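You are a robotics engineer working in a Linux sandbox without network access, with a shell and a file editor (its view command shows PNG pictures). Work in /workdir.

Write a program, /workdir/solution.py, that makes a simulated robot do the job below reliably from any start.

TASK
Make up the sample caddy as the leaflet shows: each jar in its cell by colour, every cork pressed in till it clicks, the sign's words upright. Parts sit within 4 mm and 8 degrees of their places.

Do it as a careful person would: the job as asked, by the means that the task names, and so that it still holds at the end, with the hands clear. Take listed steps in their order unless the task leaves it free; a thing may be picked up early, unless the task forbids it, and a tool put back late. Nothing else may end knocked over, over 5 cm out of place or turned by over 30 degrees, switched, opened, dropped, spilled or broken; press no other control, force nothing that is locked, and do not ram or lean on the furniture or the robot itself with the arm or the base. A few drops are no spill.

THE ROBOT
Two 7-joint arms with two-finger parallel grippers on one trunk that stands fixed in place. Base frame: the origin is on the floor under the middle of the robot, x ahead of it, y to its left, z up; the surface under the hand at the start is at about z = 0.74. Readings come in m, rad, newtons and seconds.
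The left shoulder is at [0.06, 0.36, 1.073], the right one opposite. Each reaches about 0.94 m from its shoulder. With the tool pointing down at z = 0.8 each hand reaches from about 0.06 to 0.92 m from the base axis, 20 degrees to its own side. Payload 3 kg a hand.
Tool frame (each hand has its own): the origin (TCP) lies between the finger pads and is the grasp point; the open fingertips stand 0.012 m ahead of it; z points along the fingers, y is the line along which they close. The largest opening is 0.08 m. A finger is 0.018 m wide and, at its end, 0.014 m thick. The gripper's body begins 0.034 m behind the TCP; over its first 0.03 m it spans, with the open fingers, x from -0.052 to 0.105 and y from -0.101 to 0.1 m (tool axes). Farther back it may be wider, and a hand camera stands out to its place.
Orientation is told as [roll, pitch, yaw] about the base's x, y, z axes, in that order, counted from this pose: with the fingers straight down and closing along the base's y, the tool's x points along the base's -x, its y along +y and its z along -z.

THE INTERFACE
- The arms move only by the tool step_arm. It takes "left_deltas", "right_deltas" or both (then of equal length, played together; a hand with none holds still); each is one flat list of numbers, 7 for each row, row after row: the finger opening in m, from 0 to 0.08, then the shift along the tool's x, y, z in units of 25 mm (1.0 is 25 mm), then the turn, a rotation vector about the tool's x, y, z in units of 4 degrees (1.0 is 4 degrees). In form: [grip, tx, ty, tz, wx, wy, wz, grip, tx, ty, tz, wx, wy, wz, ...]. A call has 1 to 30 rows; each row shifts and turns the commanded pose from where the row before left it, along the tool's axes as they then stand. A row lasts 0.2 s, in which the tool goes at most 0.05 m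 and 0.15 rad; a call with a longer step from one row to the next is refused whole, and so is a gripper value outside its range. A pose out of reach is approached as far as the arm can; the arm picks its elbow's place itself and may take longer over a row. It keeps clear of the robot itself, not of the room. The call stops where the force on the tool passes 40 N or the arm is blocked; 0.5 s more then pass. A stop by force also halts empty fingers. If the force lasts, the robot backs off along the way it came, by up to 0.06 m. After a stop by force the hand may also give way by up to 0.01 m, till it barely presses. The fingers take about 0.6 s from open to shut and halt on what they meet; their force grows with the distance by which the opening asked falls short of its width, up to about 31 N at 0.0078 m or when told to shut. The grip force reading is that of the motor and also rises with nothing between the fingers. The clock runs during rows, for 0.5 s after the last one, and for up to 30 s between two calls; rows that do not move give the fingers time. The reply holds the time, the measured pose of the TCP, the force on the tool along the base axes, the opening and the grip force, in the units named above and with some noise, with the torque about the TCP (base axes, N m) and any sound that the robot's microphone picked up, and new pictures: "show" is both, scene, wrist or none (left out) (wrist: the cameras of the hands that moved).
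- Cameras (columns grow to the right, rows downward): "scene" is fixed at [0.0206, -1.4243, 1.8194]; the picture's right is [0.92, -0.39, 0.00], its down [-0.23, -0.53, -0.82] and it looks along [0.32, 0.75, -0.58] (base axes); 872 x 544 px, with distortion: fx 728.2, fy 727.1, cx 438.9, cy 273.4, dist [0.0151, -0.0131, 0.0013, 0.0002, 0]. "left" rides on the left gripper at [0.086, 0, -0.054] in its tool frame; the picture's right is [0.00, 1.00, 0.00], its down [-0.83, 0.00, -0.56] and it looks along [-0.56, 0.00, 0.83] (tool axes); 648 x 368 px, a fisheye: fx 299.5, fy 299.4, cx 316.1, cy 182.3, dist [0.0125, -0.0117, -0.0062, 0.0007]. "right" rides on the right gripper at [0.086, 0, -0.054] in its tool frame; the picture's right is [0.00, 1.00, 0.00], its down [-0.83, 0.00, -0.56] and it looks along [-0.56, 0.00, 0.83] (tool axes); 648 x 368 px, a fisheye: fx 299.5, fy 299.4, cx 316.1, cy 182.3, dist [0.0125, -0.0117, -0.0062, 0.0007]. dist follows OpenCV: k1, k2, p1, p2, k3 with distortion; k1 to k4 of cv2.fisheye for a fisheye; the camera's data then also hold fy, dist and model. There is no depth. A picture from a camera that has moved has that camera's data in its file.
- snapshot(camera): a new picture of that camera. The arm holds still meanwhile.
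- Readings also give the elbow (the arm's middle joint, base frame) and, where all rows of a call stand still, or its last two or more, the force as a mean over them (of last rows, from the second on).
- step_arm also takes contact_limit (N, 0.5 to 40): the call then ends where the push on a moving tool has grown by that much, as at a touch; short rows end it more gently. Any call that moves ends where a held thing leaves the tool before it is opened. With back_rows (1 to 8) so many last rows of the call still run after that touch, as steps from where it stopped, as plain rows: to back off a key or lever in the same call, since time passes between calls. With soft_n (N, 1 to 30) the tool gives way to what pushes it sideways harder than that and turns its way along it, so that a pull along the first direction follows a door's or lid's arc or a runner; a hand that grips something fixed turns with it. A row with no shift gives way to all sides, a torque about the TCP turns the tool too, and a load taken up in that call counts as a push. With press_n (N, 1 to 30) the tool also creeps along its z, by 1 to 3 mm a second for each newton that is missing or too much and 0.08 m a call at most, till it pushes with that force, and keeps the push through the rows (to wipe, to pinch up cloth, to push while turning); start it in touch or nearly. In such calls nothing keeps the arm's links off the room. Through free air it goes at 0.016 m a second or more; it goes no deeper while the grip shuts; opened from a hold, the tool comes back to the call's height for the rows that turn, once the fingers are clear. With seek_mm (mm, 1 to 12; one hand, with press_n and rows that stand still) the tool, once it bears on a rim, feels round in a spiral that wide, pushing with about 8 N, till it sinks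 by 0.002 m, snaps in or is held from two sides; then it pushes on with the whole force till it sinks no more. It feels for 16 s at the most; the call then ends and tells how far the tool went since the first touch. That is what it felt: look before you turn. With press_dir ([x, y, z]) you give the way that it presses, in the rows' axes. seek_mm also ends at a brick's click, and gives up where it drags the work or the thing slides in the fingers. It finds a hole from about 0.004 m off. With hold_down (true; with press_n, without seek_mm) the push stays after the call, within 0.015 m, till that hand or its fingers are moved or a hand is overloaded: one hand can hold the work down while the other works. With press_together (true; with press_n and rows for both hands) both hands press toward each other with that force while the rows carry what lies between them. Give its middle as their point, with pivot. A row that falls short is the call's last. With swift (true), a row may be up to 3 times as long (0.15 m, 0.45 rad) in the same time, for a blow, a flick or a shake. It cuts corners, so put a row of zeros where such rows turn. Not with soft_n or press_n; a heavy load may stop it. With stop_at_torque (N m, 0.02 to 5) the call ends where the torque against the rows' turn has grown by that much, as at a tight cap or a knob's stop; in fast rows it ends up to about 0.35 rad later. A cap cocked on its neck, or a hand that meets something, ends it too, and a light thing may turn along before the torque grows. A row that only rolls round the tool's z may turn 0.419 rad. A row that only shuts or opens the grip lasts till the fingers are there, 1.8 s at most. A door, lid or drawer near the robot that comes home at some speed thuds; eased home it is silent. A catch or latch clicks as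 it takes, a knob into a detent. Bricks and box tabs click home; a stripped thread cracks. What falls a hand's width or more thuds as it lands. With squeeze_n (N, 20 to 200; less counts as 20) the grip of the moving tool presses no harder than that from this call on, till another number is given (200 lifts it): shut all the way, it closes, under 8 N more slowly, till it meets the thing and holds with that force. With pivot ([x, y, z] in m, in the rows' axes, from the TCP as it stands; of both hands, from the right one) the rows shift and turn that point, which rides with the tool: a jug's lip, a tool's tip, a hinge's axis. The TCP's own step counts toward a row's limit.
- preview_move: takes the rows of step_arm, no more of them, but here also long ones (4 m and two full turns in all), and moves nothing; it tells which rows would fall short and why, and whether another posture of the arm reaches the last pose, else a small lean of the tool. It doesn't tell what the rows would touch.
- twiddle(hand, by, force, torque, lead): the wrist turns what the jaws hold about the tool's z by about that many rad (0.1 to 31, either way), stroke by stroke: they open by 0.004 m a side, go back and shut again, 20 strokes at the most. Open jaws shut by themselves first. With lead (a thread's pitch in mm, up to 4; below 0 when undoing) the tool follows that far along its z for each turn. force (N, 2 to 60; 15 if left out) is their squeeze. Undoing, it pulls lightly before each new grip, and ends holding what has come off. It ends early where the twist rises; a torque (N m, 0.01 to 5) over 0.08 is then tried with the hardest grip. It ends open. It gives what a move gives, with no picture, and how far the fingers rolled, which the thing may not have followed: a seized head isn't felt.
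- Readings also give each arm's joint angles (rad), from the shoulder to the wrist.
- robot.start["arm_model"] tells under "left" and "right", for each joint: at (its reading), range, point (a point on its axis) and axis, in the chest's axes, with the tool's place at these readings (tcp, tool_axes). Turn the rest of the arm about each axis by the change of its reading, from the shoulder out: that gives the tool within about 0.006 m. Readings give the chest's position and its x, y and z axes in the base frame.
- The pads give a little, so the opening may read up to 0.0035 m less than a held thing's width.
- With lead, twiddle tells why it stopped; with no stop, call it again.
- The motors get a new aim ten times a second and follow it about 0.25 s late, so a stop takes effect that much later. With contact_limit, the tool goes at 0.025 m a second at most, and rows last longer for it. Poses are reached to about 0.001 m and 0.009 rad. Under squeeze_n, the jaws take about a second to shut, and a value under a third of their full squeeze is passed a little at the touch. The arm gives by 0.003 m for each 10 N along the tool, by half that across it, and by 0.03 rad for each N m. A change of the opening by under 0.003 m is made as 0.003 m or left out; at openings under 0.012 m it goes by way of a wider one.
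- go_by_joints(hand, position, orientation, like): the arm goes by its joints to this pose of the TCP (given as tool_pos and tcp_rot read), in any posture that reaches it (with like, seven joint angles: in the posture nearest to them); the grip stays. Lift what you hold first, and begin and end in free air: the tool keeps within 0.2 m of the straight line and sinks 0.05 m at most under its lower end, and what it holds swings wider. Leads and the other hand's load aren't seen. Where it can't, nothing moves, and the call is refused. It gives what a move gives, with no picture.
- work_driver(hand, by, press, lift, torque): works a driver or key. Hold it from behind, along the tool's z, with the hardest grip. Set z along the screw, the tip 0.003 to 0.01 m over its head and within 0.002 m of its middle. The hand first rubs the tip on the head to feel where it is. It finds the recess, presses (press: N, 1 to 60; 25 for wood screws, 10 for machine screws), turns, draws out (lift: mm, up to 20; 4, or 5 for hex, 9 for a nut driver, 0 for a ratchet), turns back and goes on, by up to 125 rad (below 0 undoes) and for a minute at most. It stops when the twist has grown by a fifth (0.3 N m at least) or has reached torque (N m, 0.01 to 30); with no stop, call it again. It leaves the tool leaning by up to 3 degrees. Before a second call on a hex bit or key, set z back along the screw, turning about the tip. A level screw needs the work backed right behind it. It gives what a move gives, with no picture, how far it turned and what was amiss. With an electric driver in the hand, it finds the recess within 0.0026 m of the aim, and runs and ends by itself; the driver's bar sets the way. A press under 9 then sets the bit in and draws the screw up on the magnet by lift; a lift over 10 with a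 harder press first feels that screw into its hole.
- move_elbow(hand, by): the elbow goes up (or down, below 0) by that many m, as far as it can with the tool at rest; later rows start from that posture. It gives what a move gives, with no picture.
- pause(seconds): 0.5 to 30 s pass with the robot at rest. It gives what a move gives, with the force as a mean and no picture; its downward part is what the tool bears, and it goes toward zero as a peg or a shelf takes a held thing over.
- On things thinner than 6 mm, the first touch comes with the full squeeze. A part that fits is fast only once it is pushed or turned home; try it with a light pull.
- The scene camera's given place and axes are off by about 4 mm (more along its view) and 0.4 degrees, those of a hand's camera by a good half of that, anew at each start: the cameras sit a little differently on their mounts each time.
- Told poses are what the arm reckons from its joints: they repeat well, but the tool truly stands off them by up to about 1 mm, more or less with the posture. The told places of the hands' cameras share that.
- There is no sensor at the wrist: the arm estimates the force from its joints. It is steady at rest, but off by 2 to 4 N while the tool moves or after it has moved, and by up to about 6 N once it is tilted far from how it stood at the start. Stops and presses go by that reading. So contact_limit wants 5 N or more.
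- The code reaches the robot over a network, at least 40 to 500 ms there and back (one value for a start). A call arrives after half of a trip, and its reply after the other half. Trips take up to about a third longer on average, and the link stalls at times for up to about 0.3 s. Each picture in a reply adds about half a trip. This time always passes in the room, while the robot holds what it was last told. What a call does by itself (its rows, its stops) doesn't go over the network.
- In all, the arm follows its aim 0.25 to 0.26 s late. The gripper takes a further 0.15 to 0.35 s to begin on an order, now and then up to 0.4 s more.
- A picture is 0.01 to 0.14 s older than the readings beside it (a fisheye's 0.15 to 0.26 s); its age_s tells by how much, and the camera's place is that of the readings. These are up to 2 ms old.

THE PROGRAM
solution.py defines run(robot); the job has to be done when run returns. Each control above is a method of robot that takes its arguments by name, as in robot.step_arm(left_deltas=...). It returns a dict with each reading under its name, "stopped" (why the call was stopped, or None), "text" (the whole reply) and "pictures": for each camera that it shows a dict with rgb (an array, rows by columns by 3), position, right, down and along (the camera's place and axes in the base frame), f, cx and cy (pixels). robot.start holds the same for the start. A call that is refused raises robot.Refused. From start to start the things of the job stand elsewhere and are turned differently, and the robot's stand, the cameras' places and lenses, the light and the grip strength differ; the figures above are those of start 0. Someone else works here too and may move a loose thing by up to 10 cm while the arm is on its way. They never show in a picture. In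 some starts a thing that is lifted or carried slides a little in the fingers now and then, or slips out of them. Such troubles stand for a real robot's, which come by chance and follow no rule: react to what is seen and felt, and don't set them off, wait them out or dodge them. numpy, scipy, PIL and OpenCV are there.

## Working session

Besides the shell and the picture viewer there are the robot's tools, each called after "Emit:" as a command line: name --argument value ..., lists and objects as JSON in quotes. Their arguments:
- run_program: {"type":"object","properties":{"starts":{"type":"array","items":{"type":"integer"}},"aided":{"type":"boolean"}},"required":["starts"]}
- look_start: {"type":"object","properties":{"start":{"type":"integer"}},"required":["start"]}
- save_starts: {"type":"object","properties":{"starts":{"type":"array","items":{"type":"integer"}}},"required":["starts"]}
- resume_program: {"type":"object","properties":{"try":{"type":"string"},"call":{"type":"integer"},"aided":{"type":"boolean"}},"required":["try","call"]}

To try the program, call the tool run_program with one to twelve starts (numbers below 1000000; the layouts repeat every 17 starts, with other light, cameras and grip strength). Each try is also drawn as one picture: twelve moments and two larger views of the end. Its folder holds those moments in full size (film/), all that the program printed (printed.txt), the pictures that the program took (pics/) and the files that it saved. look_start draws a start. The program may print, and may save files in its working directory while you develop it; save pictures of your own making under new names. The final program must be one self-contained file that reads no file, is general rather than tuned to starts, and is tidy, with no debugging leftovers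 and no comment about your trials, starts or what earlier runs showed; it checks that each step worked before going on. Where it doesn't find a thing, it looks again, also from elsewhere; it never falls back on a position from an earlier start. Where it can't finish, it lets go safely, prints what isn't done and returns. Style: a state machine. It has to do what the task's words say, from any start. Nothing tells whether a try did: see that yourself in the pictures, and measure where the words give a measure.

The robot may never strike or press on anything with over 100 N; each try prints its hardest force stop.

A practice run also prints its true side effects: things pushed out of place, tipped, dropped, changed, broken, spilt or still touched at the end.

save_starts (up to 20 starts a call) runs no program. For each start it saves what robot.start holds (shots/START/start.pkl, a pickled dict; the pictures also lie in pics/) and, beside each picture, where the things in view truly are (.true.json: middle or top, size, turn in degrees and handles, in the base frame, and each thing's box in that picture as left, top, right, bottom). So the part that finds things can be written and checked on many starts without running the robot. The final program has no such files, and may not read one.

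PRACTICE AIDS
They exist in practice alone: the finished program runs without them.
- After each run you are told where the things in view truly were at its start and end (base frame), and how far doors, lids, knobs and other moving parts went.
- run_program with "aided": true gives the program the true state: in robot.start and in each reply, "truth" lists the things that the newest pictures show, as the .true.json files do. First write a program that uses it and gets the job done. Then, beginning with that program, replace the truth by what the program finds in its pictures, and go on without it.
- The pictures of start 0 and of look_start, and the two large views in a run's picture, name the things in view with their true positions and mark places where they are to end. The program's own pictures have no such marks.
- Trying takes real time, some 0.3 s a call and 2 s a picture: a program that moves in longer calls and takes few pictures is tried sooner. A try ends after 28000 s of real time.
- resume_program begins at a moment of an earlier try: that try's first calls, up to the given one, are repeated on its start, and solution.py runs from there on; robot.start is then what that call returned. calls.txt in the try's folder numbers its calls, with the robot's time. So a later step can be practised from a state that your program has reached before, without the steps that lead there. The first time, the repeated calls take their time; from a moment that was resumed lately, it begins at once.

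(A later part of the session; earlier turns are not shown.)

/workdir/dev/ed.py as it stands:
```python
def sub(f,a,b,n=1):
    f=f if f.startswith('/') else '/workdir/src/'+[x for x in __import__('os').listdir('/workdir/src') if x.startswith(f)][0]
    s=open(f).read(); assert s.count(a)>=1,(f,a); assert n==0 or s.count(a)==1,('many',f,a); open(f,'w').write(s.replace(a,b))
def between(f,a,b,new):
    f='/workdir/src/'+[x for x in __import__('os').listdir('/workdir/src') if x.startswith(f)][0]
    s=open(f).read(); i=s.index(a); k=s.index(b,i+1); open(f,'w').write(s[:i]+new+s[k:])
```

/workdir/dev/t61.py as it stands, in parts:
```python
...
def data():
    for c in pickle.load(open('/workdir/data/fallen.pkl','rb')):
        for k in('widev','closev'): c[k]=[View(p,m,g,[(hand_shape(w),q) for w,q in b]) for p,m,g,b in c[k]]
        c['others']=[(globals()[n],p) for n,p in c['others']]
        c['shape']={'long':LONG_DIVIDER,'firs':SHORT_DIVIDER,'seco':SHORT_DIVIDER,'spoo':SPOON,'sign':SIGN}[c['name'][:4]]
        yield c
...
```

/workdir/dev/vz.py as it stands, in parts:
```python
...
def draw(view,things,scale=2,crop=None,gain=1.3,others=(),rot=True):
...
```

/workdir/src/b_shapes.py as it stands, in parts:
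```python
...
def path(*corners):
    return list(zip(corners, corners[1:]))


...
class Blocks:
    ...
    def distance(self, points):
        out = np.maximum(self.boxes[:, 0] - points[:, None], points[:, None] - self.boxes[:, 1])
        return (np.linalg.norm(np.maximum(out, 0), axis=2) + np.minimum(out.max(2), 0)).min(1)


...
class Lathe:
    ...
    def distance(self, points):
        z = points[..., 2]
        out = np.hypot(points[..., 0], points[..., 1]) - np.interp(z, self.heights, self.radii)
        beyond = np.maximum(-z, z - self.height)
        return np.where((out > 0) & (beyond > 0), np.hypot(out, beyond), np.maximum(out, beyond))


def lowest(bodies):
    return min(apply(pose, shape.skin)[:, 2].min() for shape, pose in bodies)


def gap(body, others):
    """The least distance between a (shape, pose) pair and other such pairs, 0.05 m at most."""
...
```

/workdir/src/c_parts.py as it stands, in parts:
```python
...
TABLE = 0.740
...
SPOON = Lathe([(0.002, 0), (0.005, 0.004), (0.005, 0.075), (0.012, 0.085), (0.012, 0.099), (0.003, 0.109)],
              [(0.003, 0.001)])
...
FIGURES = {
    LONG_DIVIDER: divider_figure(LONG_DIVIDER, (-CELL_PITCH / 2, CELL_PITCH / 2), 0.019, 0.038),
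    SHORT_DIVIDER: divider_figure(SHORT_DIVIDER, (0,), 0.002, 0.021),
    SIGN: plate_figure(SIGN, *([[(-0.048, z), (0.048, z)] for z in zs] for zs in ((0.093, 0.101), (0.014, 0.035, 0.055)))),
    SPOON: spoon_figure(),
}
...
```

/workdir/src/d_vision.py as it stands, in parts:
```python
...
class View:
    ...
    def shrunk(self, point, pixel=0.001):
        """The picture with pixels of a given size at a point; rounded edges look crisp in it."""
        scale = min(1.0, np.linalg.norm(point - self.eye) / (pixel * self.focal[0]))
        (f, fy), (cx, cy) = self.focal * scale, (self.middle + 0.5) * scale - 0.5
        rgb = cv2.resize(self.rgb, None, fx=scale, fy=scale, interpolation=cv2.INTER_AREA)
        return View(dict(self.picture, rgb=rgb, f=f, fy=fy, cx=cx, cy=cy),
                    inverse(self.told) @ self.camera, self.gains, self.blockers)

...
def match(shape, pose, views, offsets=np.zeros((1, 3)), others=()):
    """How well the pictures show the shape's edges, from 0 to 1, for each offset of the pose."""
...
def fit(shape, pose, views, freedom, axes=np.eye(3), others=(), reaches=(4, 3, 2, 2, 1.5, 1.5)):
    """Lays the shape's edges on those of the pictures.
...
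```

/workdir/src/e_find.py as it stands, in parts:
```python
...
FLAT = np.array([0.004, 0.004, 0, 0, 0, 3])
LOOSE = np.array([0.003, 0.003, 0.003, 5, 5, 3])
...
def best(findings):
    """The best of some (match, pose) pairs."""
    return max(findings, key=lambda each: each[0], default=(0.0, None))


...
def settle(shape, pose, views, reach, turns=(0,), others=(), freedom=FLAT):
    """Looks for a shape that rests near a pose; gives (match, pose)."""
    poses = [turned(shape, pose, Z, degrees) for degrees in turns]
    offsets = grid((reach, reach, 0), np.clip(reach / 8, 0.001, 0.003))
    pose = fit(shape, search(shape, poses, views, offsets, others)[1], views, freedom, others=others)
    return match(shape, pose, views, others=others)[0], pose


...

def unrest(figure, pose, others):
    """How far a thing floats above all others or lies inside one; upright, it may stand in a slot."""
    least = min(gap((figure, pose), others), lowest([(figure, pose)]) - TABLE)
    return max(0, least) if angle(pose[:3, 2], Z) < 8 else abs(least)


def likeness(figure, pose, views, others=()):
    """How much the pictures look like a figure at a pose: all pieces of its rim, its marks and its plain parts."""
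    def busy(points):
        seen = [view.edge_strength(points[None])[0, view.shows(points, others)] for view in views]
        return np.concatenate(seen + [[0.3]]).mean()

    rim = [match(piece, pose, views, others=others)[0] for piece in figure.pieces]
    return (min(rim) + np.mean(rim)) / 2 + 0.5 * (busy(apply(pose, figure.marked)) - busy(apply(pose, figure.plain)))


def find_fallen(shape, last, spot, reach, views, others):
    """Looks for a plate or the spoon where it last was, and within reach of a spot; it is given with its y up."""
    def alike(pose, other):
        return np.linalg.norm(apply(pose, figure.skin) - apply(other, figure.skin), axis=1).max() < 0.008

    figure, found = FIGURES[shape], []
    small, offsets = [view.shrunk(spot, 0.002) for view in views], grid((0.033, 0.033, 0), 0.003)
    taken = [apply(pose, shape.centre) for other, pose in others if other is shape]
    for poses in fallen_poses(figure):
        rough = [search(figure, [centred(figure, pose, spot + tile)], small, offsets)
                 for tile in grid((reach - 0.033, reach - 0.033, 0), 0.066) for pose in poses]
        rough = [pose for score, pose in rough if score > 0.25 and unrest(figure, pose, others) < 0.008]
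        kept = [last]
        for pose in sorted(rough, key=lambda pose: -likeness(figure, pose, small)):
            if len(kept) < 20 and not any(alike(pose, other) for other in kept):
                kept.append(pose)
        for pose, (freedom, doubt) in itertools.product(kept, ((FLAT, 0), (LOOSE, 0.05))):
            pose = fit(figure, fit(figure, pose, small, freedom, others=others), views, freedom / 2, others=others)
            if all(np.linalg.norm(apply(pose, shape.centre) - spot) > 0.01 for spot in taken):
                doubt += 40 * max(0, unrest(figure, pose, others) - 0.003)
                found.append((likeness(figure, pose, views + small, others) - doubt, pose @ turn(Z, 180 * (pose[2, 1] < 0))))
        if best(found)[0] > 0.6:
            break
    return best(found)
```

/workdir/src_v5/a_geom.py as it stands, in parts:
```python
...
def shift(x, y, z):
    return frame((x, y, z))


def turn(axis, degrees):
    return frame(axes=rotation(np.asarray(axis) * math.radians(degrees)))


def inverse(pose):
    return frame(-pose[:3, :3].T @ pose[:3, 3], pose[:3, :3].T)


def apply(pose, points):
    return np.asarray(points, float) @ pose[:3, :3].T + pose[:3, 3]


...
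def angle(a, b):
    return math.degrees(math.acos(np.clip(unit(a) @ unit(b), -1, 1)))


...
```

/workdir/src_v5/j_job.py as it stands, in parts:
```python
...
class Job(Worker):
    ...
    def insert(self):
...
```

```bash
cd /workdir; cat > /tmp/p.py <<'E'
import sys; sys.path.insert(0,'/workdir/dev')
from ed import *
between('e_','        for pose, (freedom, doubt) in itertools','        if best(found)[0] > 0.6','''        for pose in kept:
            pose = settle(figure, pose, small, 0.012, (-4, -2, 0, 2, 4), others)[1]
            loose = fit(figure, fit(figure, pose, small, LOOSE, others=others), views, LOOSE / 2, others=others)
            for pose, doubt in ((fit(figure, pose, views, FLAT / 2, others=others), 0.0), (loose, 0.05)):
                if all(np.linalg.norm(apply(pose, shape.centre) - spot) > 0.01 for spot in taken):
                    doubt += 40 * max(0, unrest(figure, pose, others) - 0.003) + 0.1 * (abs(pose[2, 2]) > 0.2)
                    found.append((likeness(figure, pose, views + small, others) - doubt, pose @ turn(Z, 180 * (pose[2, 1] < 0))))
''')
E
python3 /tmp/p.py; (python3 dev/t61.py 'sign|spoon|121sec|128sec' 0/2 > /tmp/o0 2>&1 & python3 dev/t61.py 'sign|spoon|121sec|128sec' 1/2 > /tmp/o1 2>&1; wait); sort -n /tmp/o0 /tmp/o1
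```

```text
2 120 spoon 0.95 d [  0.7   1.1   0.0] tilt  90/ 90 yaw -0.3 top>-169 | 0.97 d [  0.7   1.3   0.0] tilt  90/ 90 yaw  0.0 top>-169 12s+3
3 120 sign 0.93 d [  0.8  -1.0   0.5] tilt  90/ 90 yaw -0.2 top>-150 | 0.91 d [ -1.0  -1.7   0.5] tilt  90/ 90 yaw  2.3 top>-148 16s+4
4 121 secon 0.54 d [ 28.4  -9.2  -3.9] tilt  30/  4 yaw 14.3 top>-166 | 0.63 d [  8.5   7.8  -2.7] tilt  20/  4 yaw -0.1 top> 180 37s+7
5 121 spoon 0.71 d [ -4.4   0.2   0.0] tilt  90/ 90 yaw -1.7 top> -24 | 0.78 d [ -2.7   1.1   0.0] tilt  90/ 90 yaw -4.8 top> -27 11s+3
6 121 sign 0.64 d [  7.4   2.8   0.5] tilt  90/ 90 yaw  5.3 top>-145 | 0.82 d [ -3.7   1.5   1.9] tilt  93/ 90 yaw  0.2 top>-150 18s+4
9 122 spoon 0.71 d [ 44.5  44.7   0.0] tilt  90/ 90 yaw -44.3 top> -72 | 0.57 d [ 38.4  66.9   0.0] tilt  90/ 90 yaw -43.0 top> -71 10s+6
10 122 sign 0.61 d [  8.5   2.6   0.5] tilt  90/ 90 yaw  5.8 top>-144 | 0.81 d [ -0.3   1.1   0.5] tilt  90/ 90 yaw  2.6 top>-147 16s+4
13 123 spoon 0.65 d [  1.3   0.3   0.0] tilt  90/ 90 yaw -3.1 top> 146 | 0.69 d [  1.3  -0.0   0.0] tilt  90/ 90 yaw -3.9 top> 145 10s+3
14 123 sign 0.65 d [  6.6   0.6   0.5] tilt  90/ 90 yaw  7.0 top>-143 | 0.97 d [ -0.9  -0.8   0.5] tilt  90/ 90 yaw  0.0 top>-150 17s+4
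15 124 sign 0.67 d [ 14.0   3.8 -29.9] tilt  91/ 90 yaw -0.3 top> 180 | 0.57 d [ 24.2   4.9 -29.9] tilt  91/ 90 yaw -0.1 top> 180 18s+10
16 124 spoon 0.71 d [  7.6  51.5   0.0] tilt  90/ 90 yaw -22.2 top> -64 | 0.67 d [  6.8  49.8   0.0] tilt  90/ 90 yaw -22.6 top> -65 10s+3
19 126 spoon 0.66 d [ 84.7 -33.9  13.0] tilt  90/ 90 yaw -62.2 top>  97 | 0.69 d [107.9 -24.5 -20.7] tilt  87/ 90 yaw -72.6 top>  86 11s+3
20 126 sign 0.81 d [ -7.6  -4.1   0.5] tilt  90/ 90 yaw  2.0 top>  32 | 0.67 d [ -7.8  -4.2   0.5] tilt  90/ 90 yaw  1.2 top>  31 17s+4
22 128 secon 0.72 d [  5.6  -0.2   0.5] tilt  90/ 90 yaw  4.0 top>   5 | 0.74 d [  6.8  -0.5   0.5] tilt  90/ 90 yaw -0.2 top>-179 12s+2
23 128 spoon 0.64 d [  1.5  -0.9   0.0] tilt  90/ 90 yaw -2.1 top> 162 | 0.69 d [  0.6  -0.7   0.0] tilt  90/ 90 yaw -1.7 top> 162 11s+2
24 130 sign 1.07 d [  0.5   1.3   1.6] tilt  90/ 90 yaw -0.1 top> 177 | 1.12 d [  0.6   1.4   1.6] tilt  90/ 90 yaw  0.1 top> 177 18s+4
25 130 spoon 0.74 d [ -1.0   1.8   0.0] tilt  90/ 90 yaw  1.9 top> 152 | 0.79 d [  0.2   1.2   0.0] tilt  90/ 90 yaw -1.0 top> 149 11s+3
26 131 sign 1.14 d [ -0.5  -0.8   0.5] tilt  90/ 90 yaw -0.2 top> 180 | 1.12 d [ -0.3  -0.7   0.5] tilt  90/ 90 yaw -0.3 top> 180 18s+5
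27 131 spoon 0.64 d [-59.9 -116.8   0.0] tilt  90/ 90 yaw -68.4 top>  81 | 0.70 d [-60.9 -122.1   0.0] tilt  90/ 90 yaw -66.8 top>  82 12s+2
28 133 sign 1.11 d [  0.9  -0.9   0.5] tilt  90/ 90 yaw -0.3 top> 178 | 1.08 d [  1.1  -0.9   0.5] tilt  90/ 90 yaw -0.2 top> 178 19s+4
29 133 spoon 0.69 d [ 52.9  13.4   0.0] tilt  90/ 90 yaw -37.5 top> -69 | 0.68 d [ 53.7  10.1   0.0] tilt  90/ 90 yaw -40.7 top> -73 12s+3
30 135 sign 0.71 d [  0.2  -0.4  -1.0] tilt  40/ 40 yaw -0.6 top>-180 | 0.77 d [  0.3  -0.1  -1.0] tilt  40/ 40 yaw -0.7 top>-180 52s+4
31 135 spoon 0.89 d [  0.1  -0.7   0.0] tilt  90/ 90 yaw -0.7 top>-150 | 0.87 d [  0.1   0.1   0.0] tilt  90/ 90 yaw -0.6 top>-150 11s+3
```

```bash
cd /workdir; cat > /tmp/a.py <<'E'
exec(open('/workdir/dev/t61.py').read().rsplit('if __name__',1)[0])
D=list(data()); ims=[]; F=FIGURES[SPOON]
for i in (9,16,29,19):
    c=D[i]; s,p=find_fallen(SPOON,shift(*c['spot'][:2],.9),c['spot'],.1,c['widev'],c['others'])
    V=c['widev']; small=[v.shrunk(c['spot'],.002) for v in V]
    print(i,s,[match(q,p,V+small,others=c['others']) for q in F.pieces],[match(q,p,V+small) for q in F.pieces],unrest(F,p,c['others']))
    for v in V: ims.append(draw(v,[(F,p)],2,(200,170),others=c['others']))
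cv2.imwrite('/workdir/v/a.png',np.vstack([np.hstack(ims[:4]),np.hstack(ims[4:])]))
E
python3 /tmp/a.py
```

```text
9 0.7085780635648993 [array([0.566]), array([0.5594])] [array([0.6195]), array([0.2155])] 0.0019999999999999983
16 0.7140294420096117 [array([0.5396]), array([0.5618])] [array([0.5041]), array([0.3902])] 0.0019999999999999983
29 0.6927542604343242 [array([0.5634]), array([0.4883])] [array([0.5523]), array([0.3051])] 0.0019999999999999983
19 0.6597210626914697 [array([0.5682]), array([0.3376])] [array([0.5682]), array([0.3376])] 2.0816681711721685e-17
```

View /workdir/v/a.png

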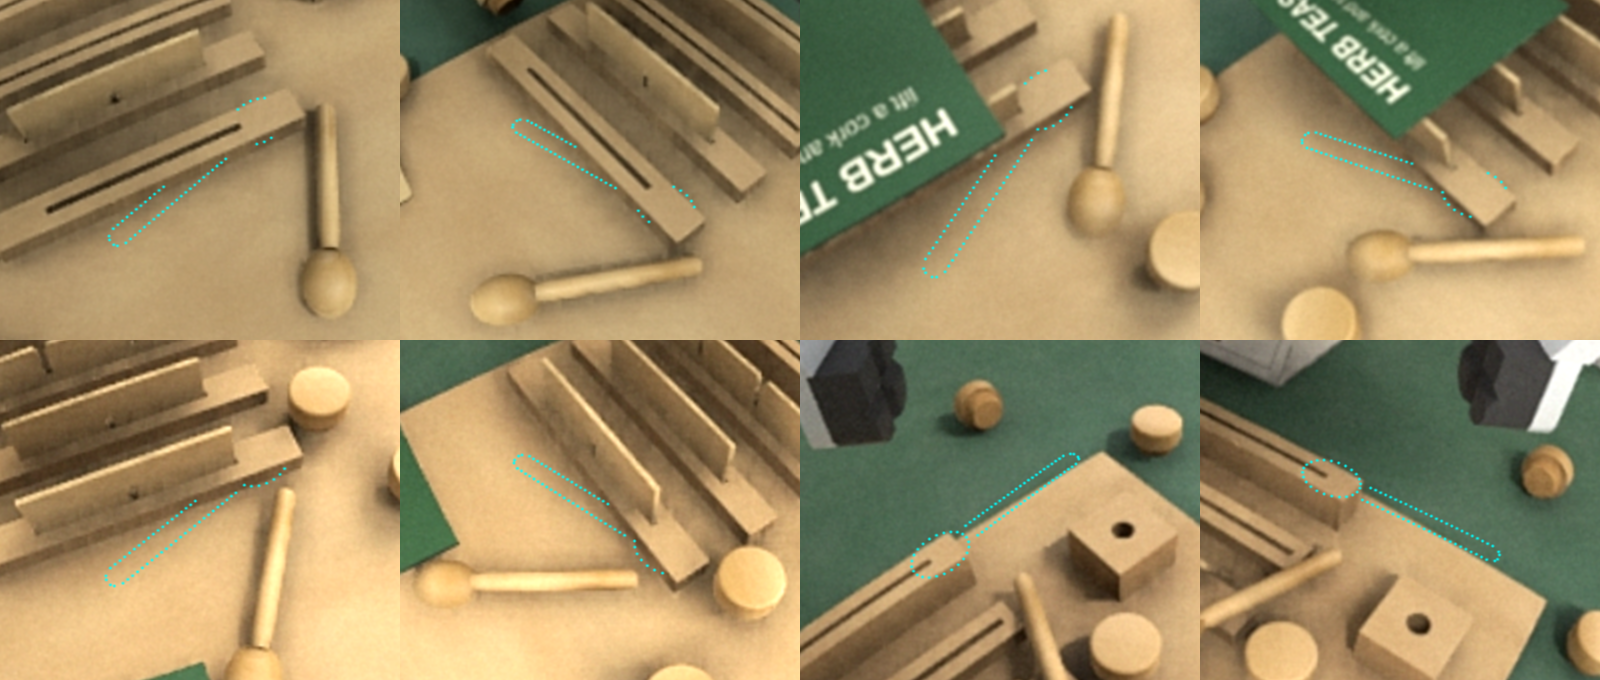

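```bash
cd /workdir; cat > /tmp/p.py <<'E'
import sys; sys.path.insert(0,'/workdir/dev')
from ed import *
between('e_','def unrest','def likeness','''def unrest(figure, pose, others):
    """How far a thing floats above all others or lies inside one; upright, it may stand in a slot."""
    foot = lowest([(figure, pose)]) - TABLE
    sunk = -min(shape.distance(apply(inverse(place) @ pose, figure.points)).min() for shape, place in others)
    return max(min(foot, gap((figure, pose), others)), -foot, 2 * sunk * (angle(pose[:3, 2], Z) > 8))


''')
sub('e_','unrest(figure, pose, others) < 0.008','unrest(figure, pose, others) < 0.009')
E
python3 /tmp/p.py; (python3 dev/t61.py . 0/2 > /tmp/o0 2>&1 & python3 dev/t61.py . 1/2 > /tmp/o1 2>&1; wait); sort -n /tmp/o0 /tmp/o1
```

```text
0 120 long  0.96 d [ -0.5   0.9   0.5] tilt  90/ 90 yaw -0.6 top>-180 | 0.96 d [ -0.5   1.2   0.5] tilt  90/ 90 yaw -0.6 top>-180 15s+4
1 120 first 1.12 d [  0.1   1.2   0.5] tilt  90/ 90 yaw  0.1 top> 174 | 1.15 d [  0.1   1.5   0.5] tilt  90/ 90 yaw  0.1 top> 174 13s+3
2 120 spoon 0.95 d [  0.7   1.1   0.0] tilt  90/ 90 yaw -0.3 top>-169 | 0.97 d [  0.7   1.3   0.0] tilt  90/ 90 yaw  0.0 top>-169 11s+3
3 120 sign 0.93 d [  0.8  -1.0   0.5] tilt  90/ 90 yaw -0.2 top>-150 | 0.91 d [ -1.0  -1.7   0.5] tilt  90/ 90 yaw  2.3 top>-148 16s+4
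4 121 secon 0.52 d [ 42.1 -19.0  -3.9] tilt  30/  4 yaw -17.9 top> 162 | 0.60 d [  9.5   1.1  -2.7] tilt  20/  4 yaw  2.0 top>-178 32s+7
5 121 spoon 0.71 d [ -4.4   0.2   0.0] tilt  90/ 90 yaw -1.7 top> -24 | 0.78 d [ -2.7   1.1   0.0] tilt  90/ 90 yaw -4.8 top> -27 12s+2
6 121 sign 0.64 d [  7.4   2.8   0.5] tilt  90/ 90 yaw  5.3 top>-145 | 0.82 d [ -3.7   1.5   1.9] tilt  93/ 90 yaw  0.2 top>-150 18s+4
7 122 long  1.10 d [  0.2  -1.4   0.2] tilt  91/ 90 yaw -0.4 top> 173 | 1.17 d [ -0.3  -1.4   0.2] tilt  91/ 90 yaw -0.5 top> 173 10s+3
8 122 first 1.05 d [  0.2  -1.6   0.7] tilt  91/ 93 yaw  0.2 top> 146 | 1.09 d [  0.2  -1.4   0.7] tilt  91/ 93 yaw  0.3 top> 146 11s+3
9 122 spoon 0.62 d [ -0.1  -2.9   0.0] tilt  90/ 90 yaw  0.1 top> 152 | 0.72 d [ -1.4  -2.1  -0.0] tilt  90/ 90 yaw  1.1 top> 153 10s+2
10 122 sign 0.61 d [  8.5   2.6   0.5] tilt  90/ 90 yaw  5.8 top>-144 | 0.81 d [ -0.3   1.1   0.5] tilt  90/ 90 yaw  2.6 top>-147 16s+4
11 123 long  1.08 d [  1.9   1.4   0.5] tilt  90/ 90 yaw -0.2 top>-161 | 1.11 d [  1.9   1.4   0.5] tilt  90/ 90 yaw -0.4 top>-161 15s+3
12 123 first 1.03 d [  3.0   1.1  -2.5] tilt  90/ 90 yaw -0.3 top> 171 | 1.04 d [  1.5   1.2   1.7] tilt  90/ 90 yaw -0.4 top> 171 12s+3
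13 123 spoon 0.65 d [  1.3   0.3   0.0] tilt  90/ 90 yaw -3.1 top> 146 | 0.69 d [  1.3  -0.0   0.0] tilt  90/ 90 yaw -3.9 top> 145 11s+2
14 123 sign 0.70 d [ -2.0  -3.5   8.5] tilt  90/ 90 yaw  2.3 top>-148 | 0.98 d [ -0.9  -0.7   0.5] tilt  90/ 90 yaw  0.1 top>-150 17s+4
15 124 sign 0.67 d [ 14.0   3.8 -29.9] tilt  91/ 90 yaw -0.3 top> 180 | 0.57 d [ 24.2   4.9 -29.9] tilt  91/ 90 yaw -0.1 top> 180 17s+10
16 124 spoon 0.62 d [  0.7  -1.7   0.0] tilt  90/ 90 yaw -2.0 top> 136 | 0.60 d [  0.8  -2.3  -0.0] tilt  90/ 90 yaw -3.8 top> 134 10s+2
17 126 long  0.58 d [ 29.4 -11.9  -0.9] tilt  30/ 32 yaw 21.9 top>-157 | 0.52 d [ 38.0   6.0  -2.7] tilt  40/ 32 yaw 15.1 top>-164 43s+9
18 126 first 1.04 d [ -0.4  -1.9   3.5] tilt  90/ 97 yaw  0.5 top> 109 | 1.04 d [ -0.1  -1.5   1.7] tilt  96/ 97 yaw -0.2 top> 109 11s+3
19 126 spoon 0.66 d [ 84.7 -33.9  13.0] tilt  90/ 90 yaw -62.2 top>  97 | 0.62 d [ 82.2 -32.5  13.0] tilt  90/ 90 yaw -63.3 top>  96 11s+2
20 126 sign 0.81 d [ -7.6  -4.1   0.5] tilt  90/ 90 yaw  2.0 top>  32 | 0.67 d [ -7.8  -4.2   0.5] tilt  90/ 90 yaw  1.2 top>  31 17s+4
21 128 long  1.00 d [  0.8  -0.5   0.5] tilt  90/ 90 yaw -0.2 top> 180 | 0.99 d [  0.5  -0.6   0.5] tilt  90/ 90 yaw -0.2 top> 180 14s+4
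22 128 secon 0.72 d [  5.6  -0.2   0.5] tilt  90/ 90 yaw  4.0 top>   5 | 0.74 d [  6.8  -0.5   0.5] tilt  90/ 90 yaw -0.2 top>-179 12s+2
23 128 spoon 0.64 d [  1.5  -0.9   0.0] tilt  90/ 90 yaw -2.1 top> 162 | 0.69 d [  0.6  -0.7   0.0] tilt  90/ 90 yaw -1.7 top> 162 11s+2
24 130 sign 1.07 d [  0.5   1.3   1.6] tilt  90/ 90 yaw -0.1 top> 177 | 1.12 d [  0.6   1.4   1.6] tilt  90/ 90 yaw  0.1 top> 177 18s+4
25 130 spoon 0.74 d [ -1.0   1.8   0.0] tilt  90/ 90 yaw  1.9 top> 152 | 0.79 d [  0.2   1.2   0.0] tilt  90/ 90 yaw -1.0 top> 149 11s+2
26 131 sign 1.14 d [ -0.5  -0.8   0.5] tilt  90/ 90 yaw -0.2 top> 180 | 1.12 d [ -0.3  -0.7   0.5] tilt  90/ 90 yaw -0.3 top> 180 18s+4
27 131 spoon 0.64 d [-59.9 -116.8   0.0] tilt  90/ 90 yaw -68.4 top>  81 | 0.70 d [-60.9 -122.1   0.0] tilt  90/ 90 yaw -66.8 top>  82 11s+2
28 133 sign 1.11 d [  0.9  -0.9   0.5] tilt  90/ 90 yaw -0.3 top> 178 | 1.08 d [  1.1  -0.9   0.5] tilt  90/ 90 yaw -0.2 top> 178 18s+4
29 133 spoon 0.63 d [ -0.1  -1.4   0.0] tilt  90/ 90 yaw  2.5 top> 151 | 0.67 d [  0.3  -1.1   0.0] tilt  90/ 90 yaw  0.7 top> 149 12s+3
30 135 sign 0.71 d [  0.2  -0.4  -1.0] tilt  40/ 40 yaw -0.6 top>-180 | 0.77 d [  0.3  -0.1  -1.0] tilt  40/ 40 yaw -0.7 top>-180 49s+4
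31 135 spoon 0.89 d [  0.1  -0.7   0.0] tilt  90/ 90 yaw -0.7 top>-150 | 0.87 d [  0.1   0.1   0.0] tilt  90/ 90 yaw -0.6 top>-150 12s+3
```

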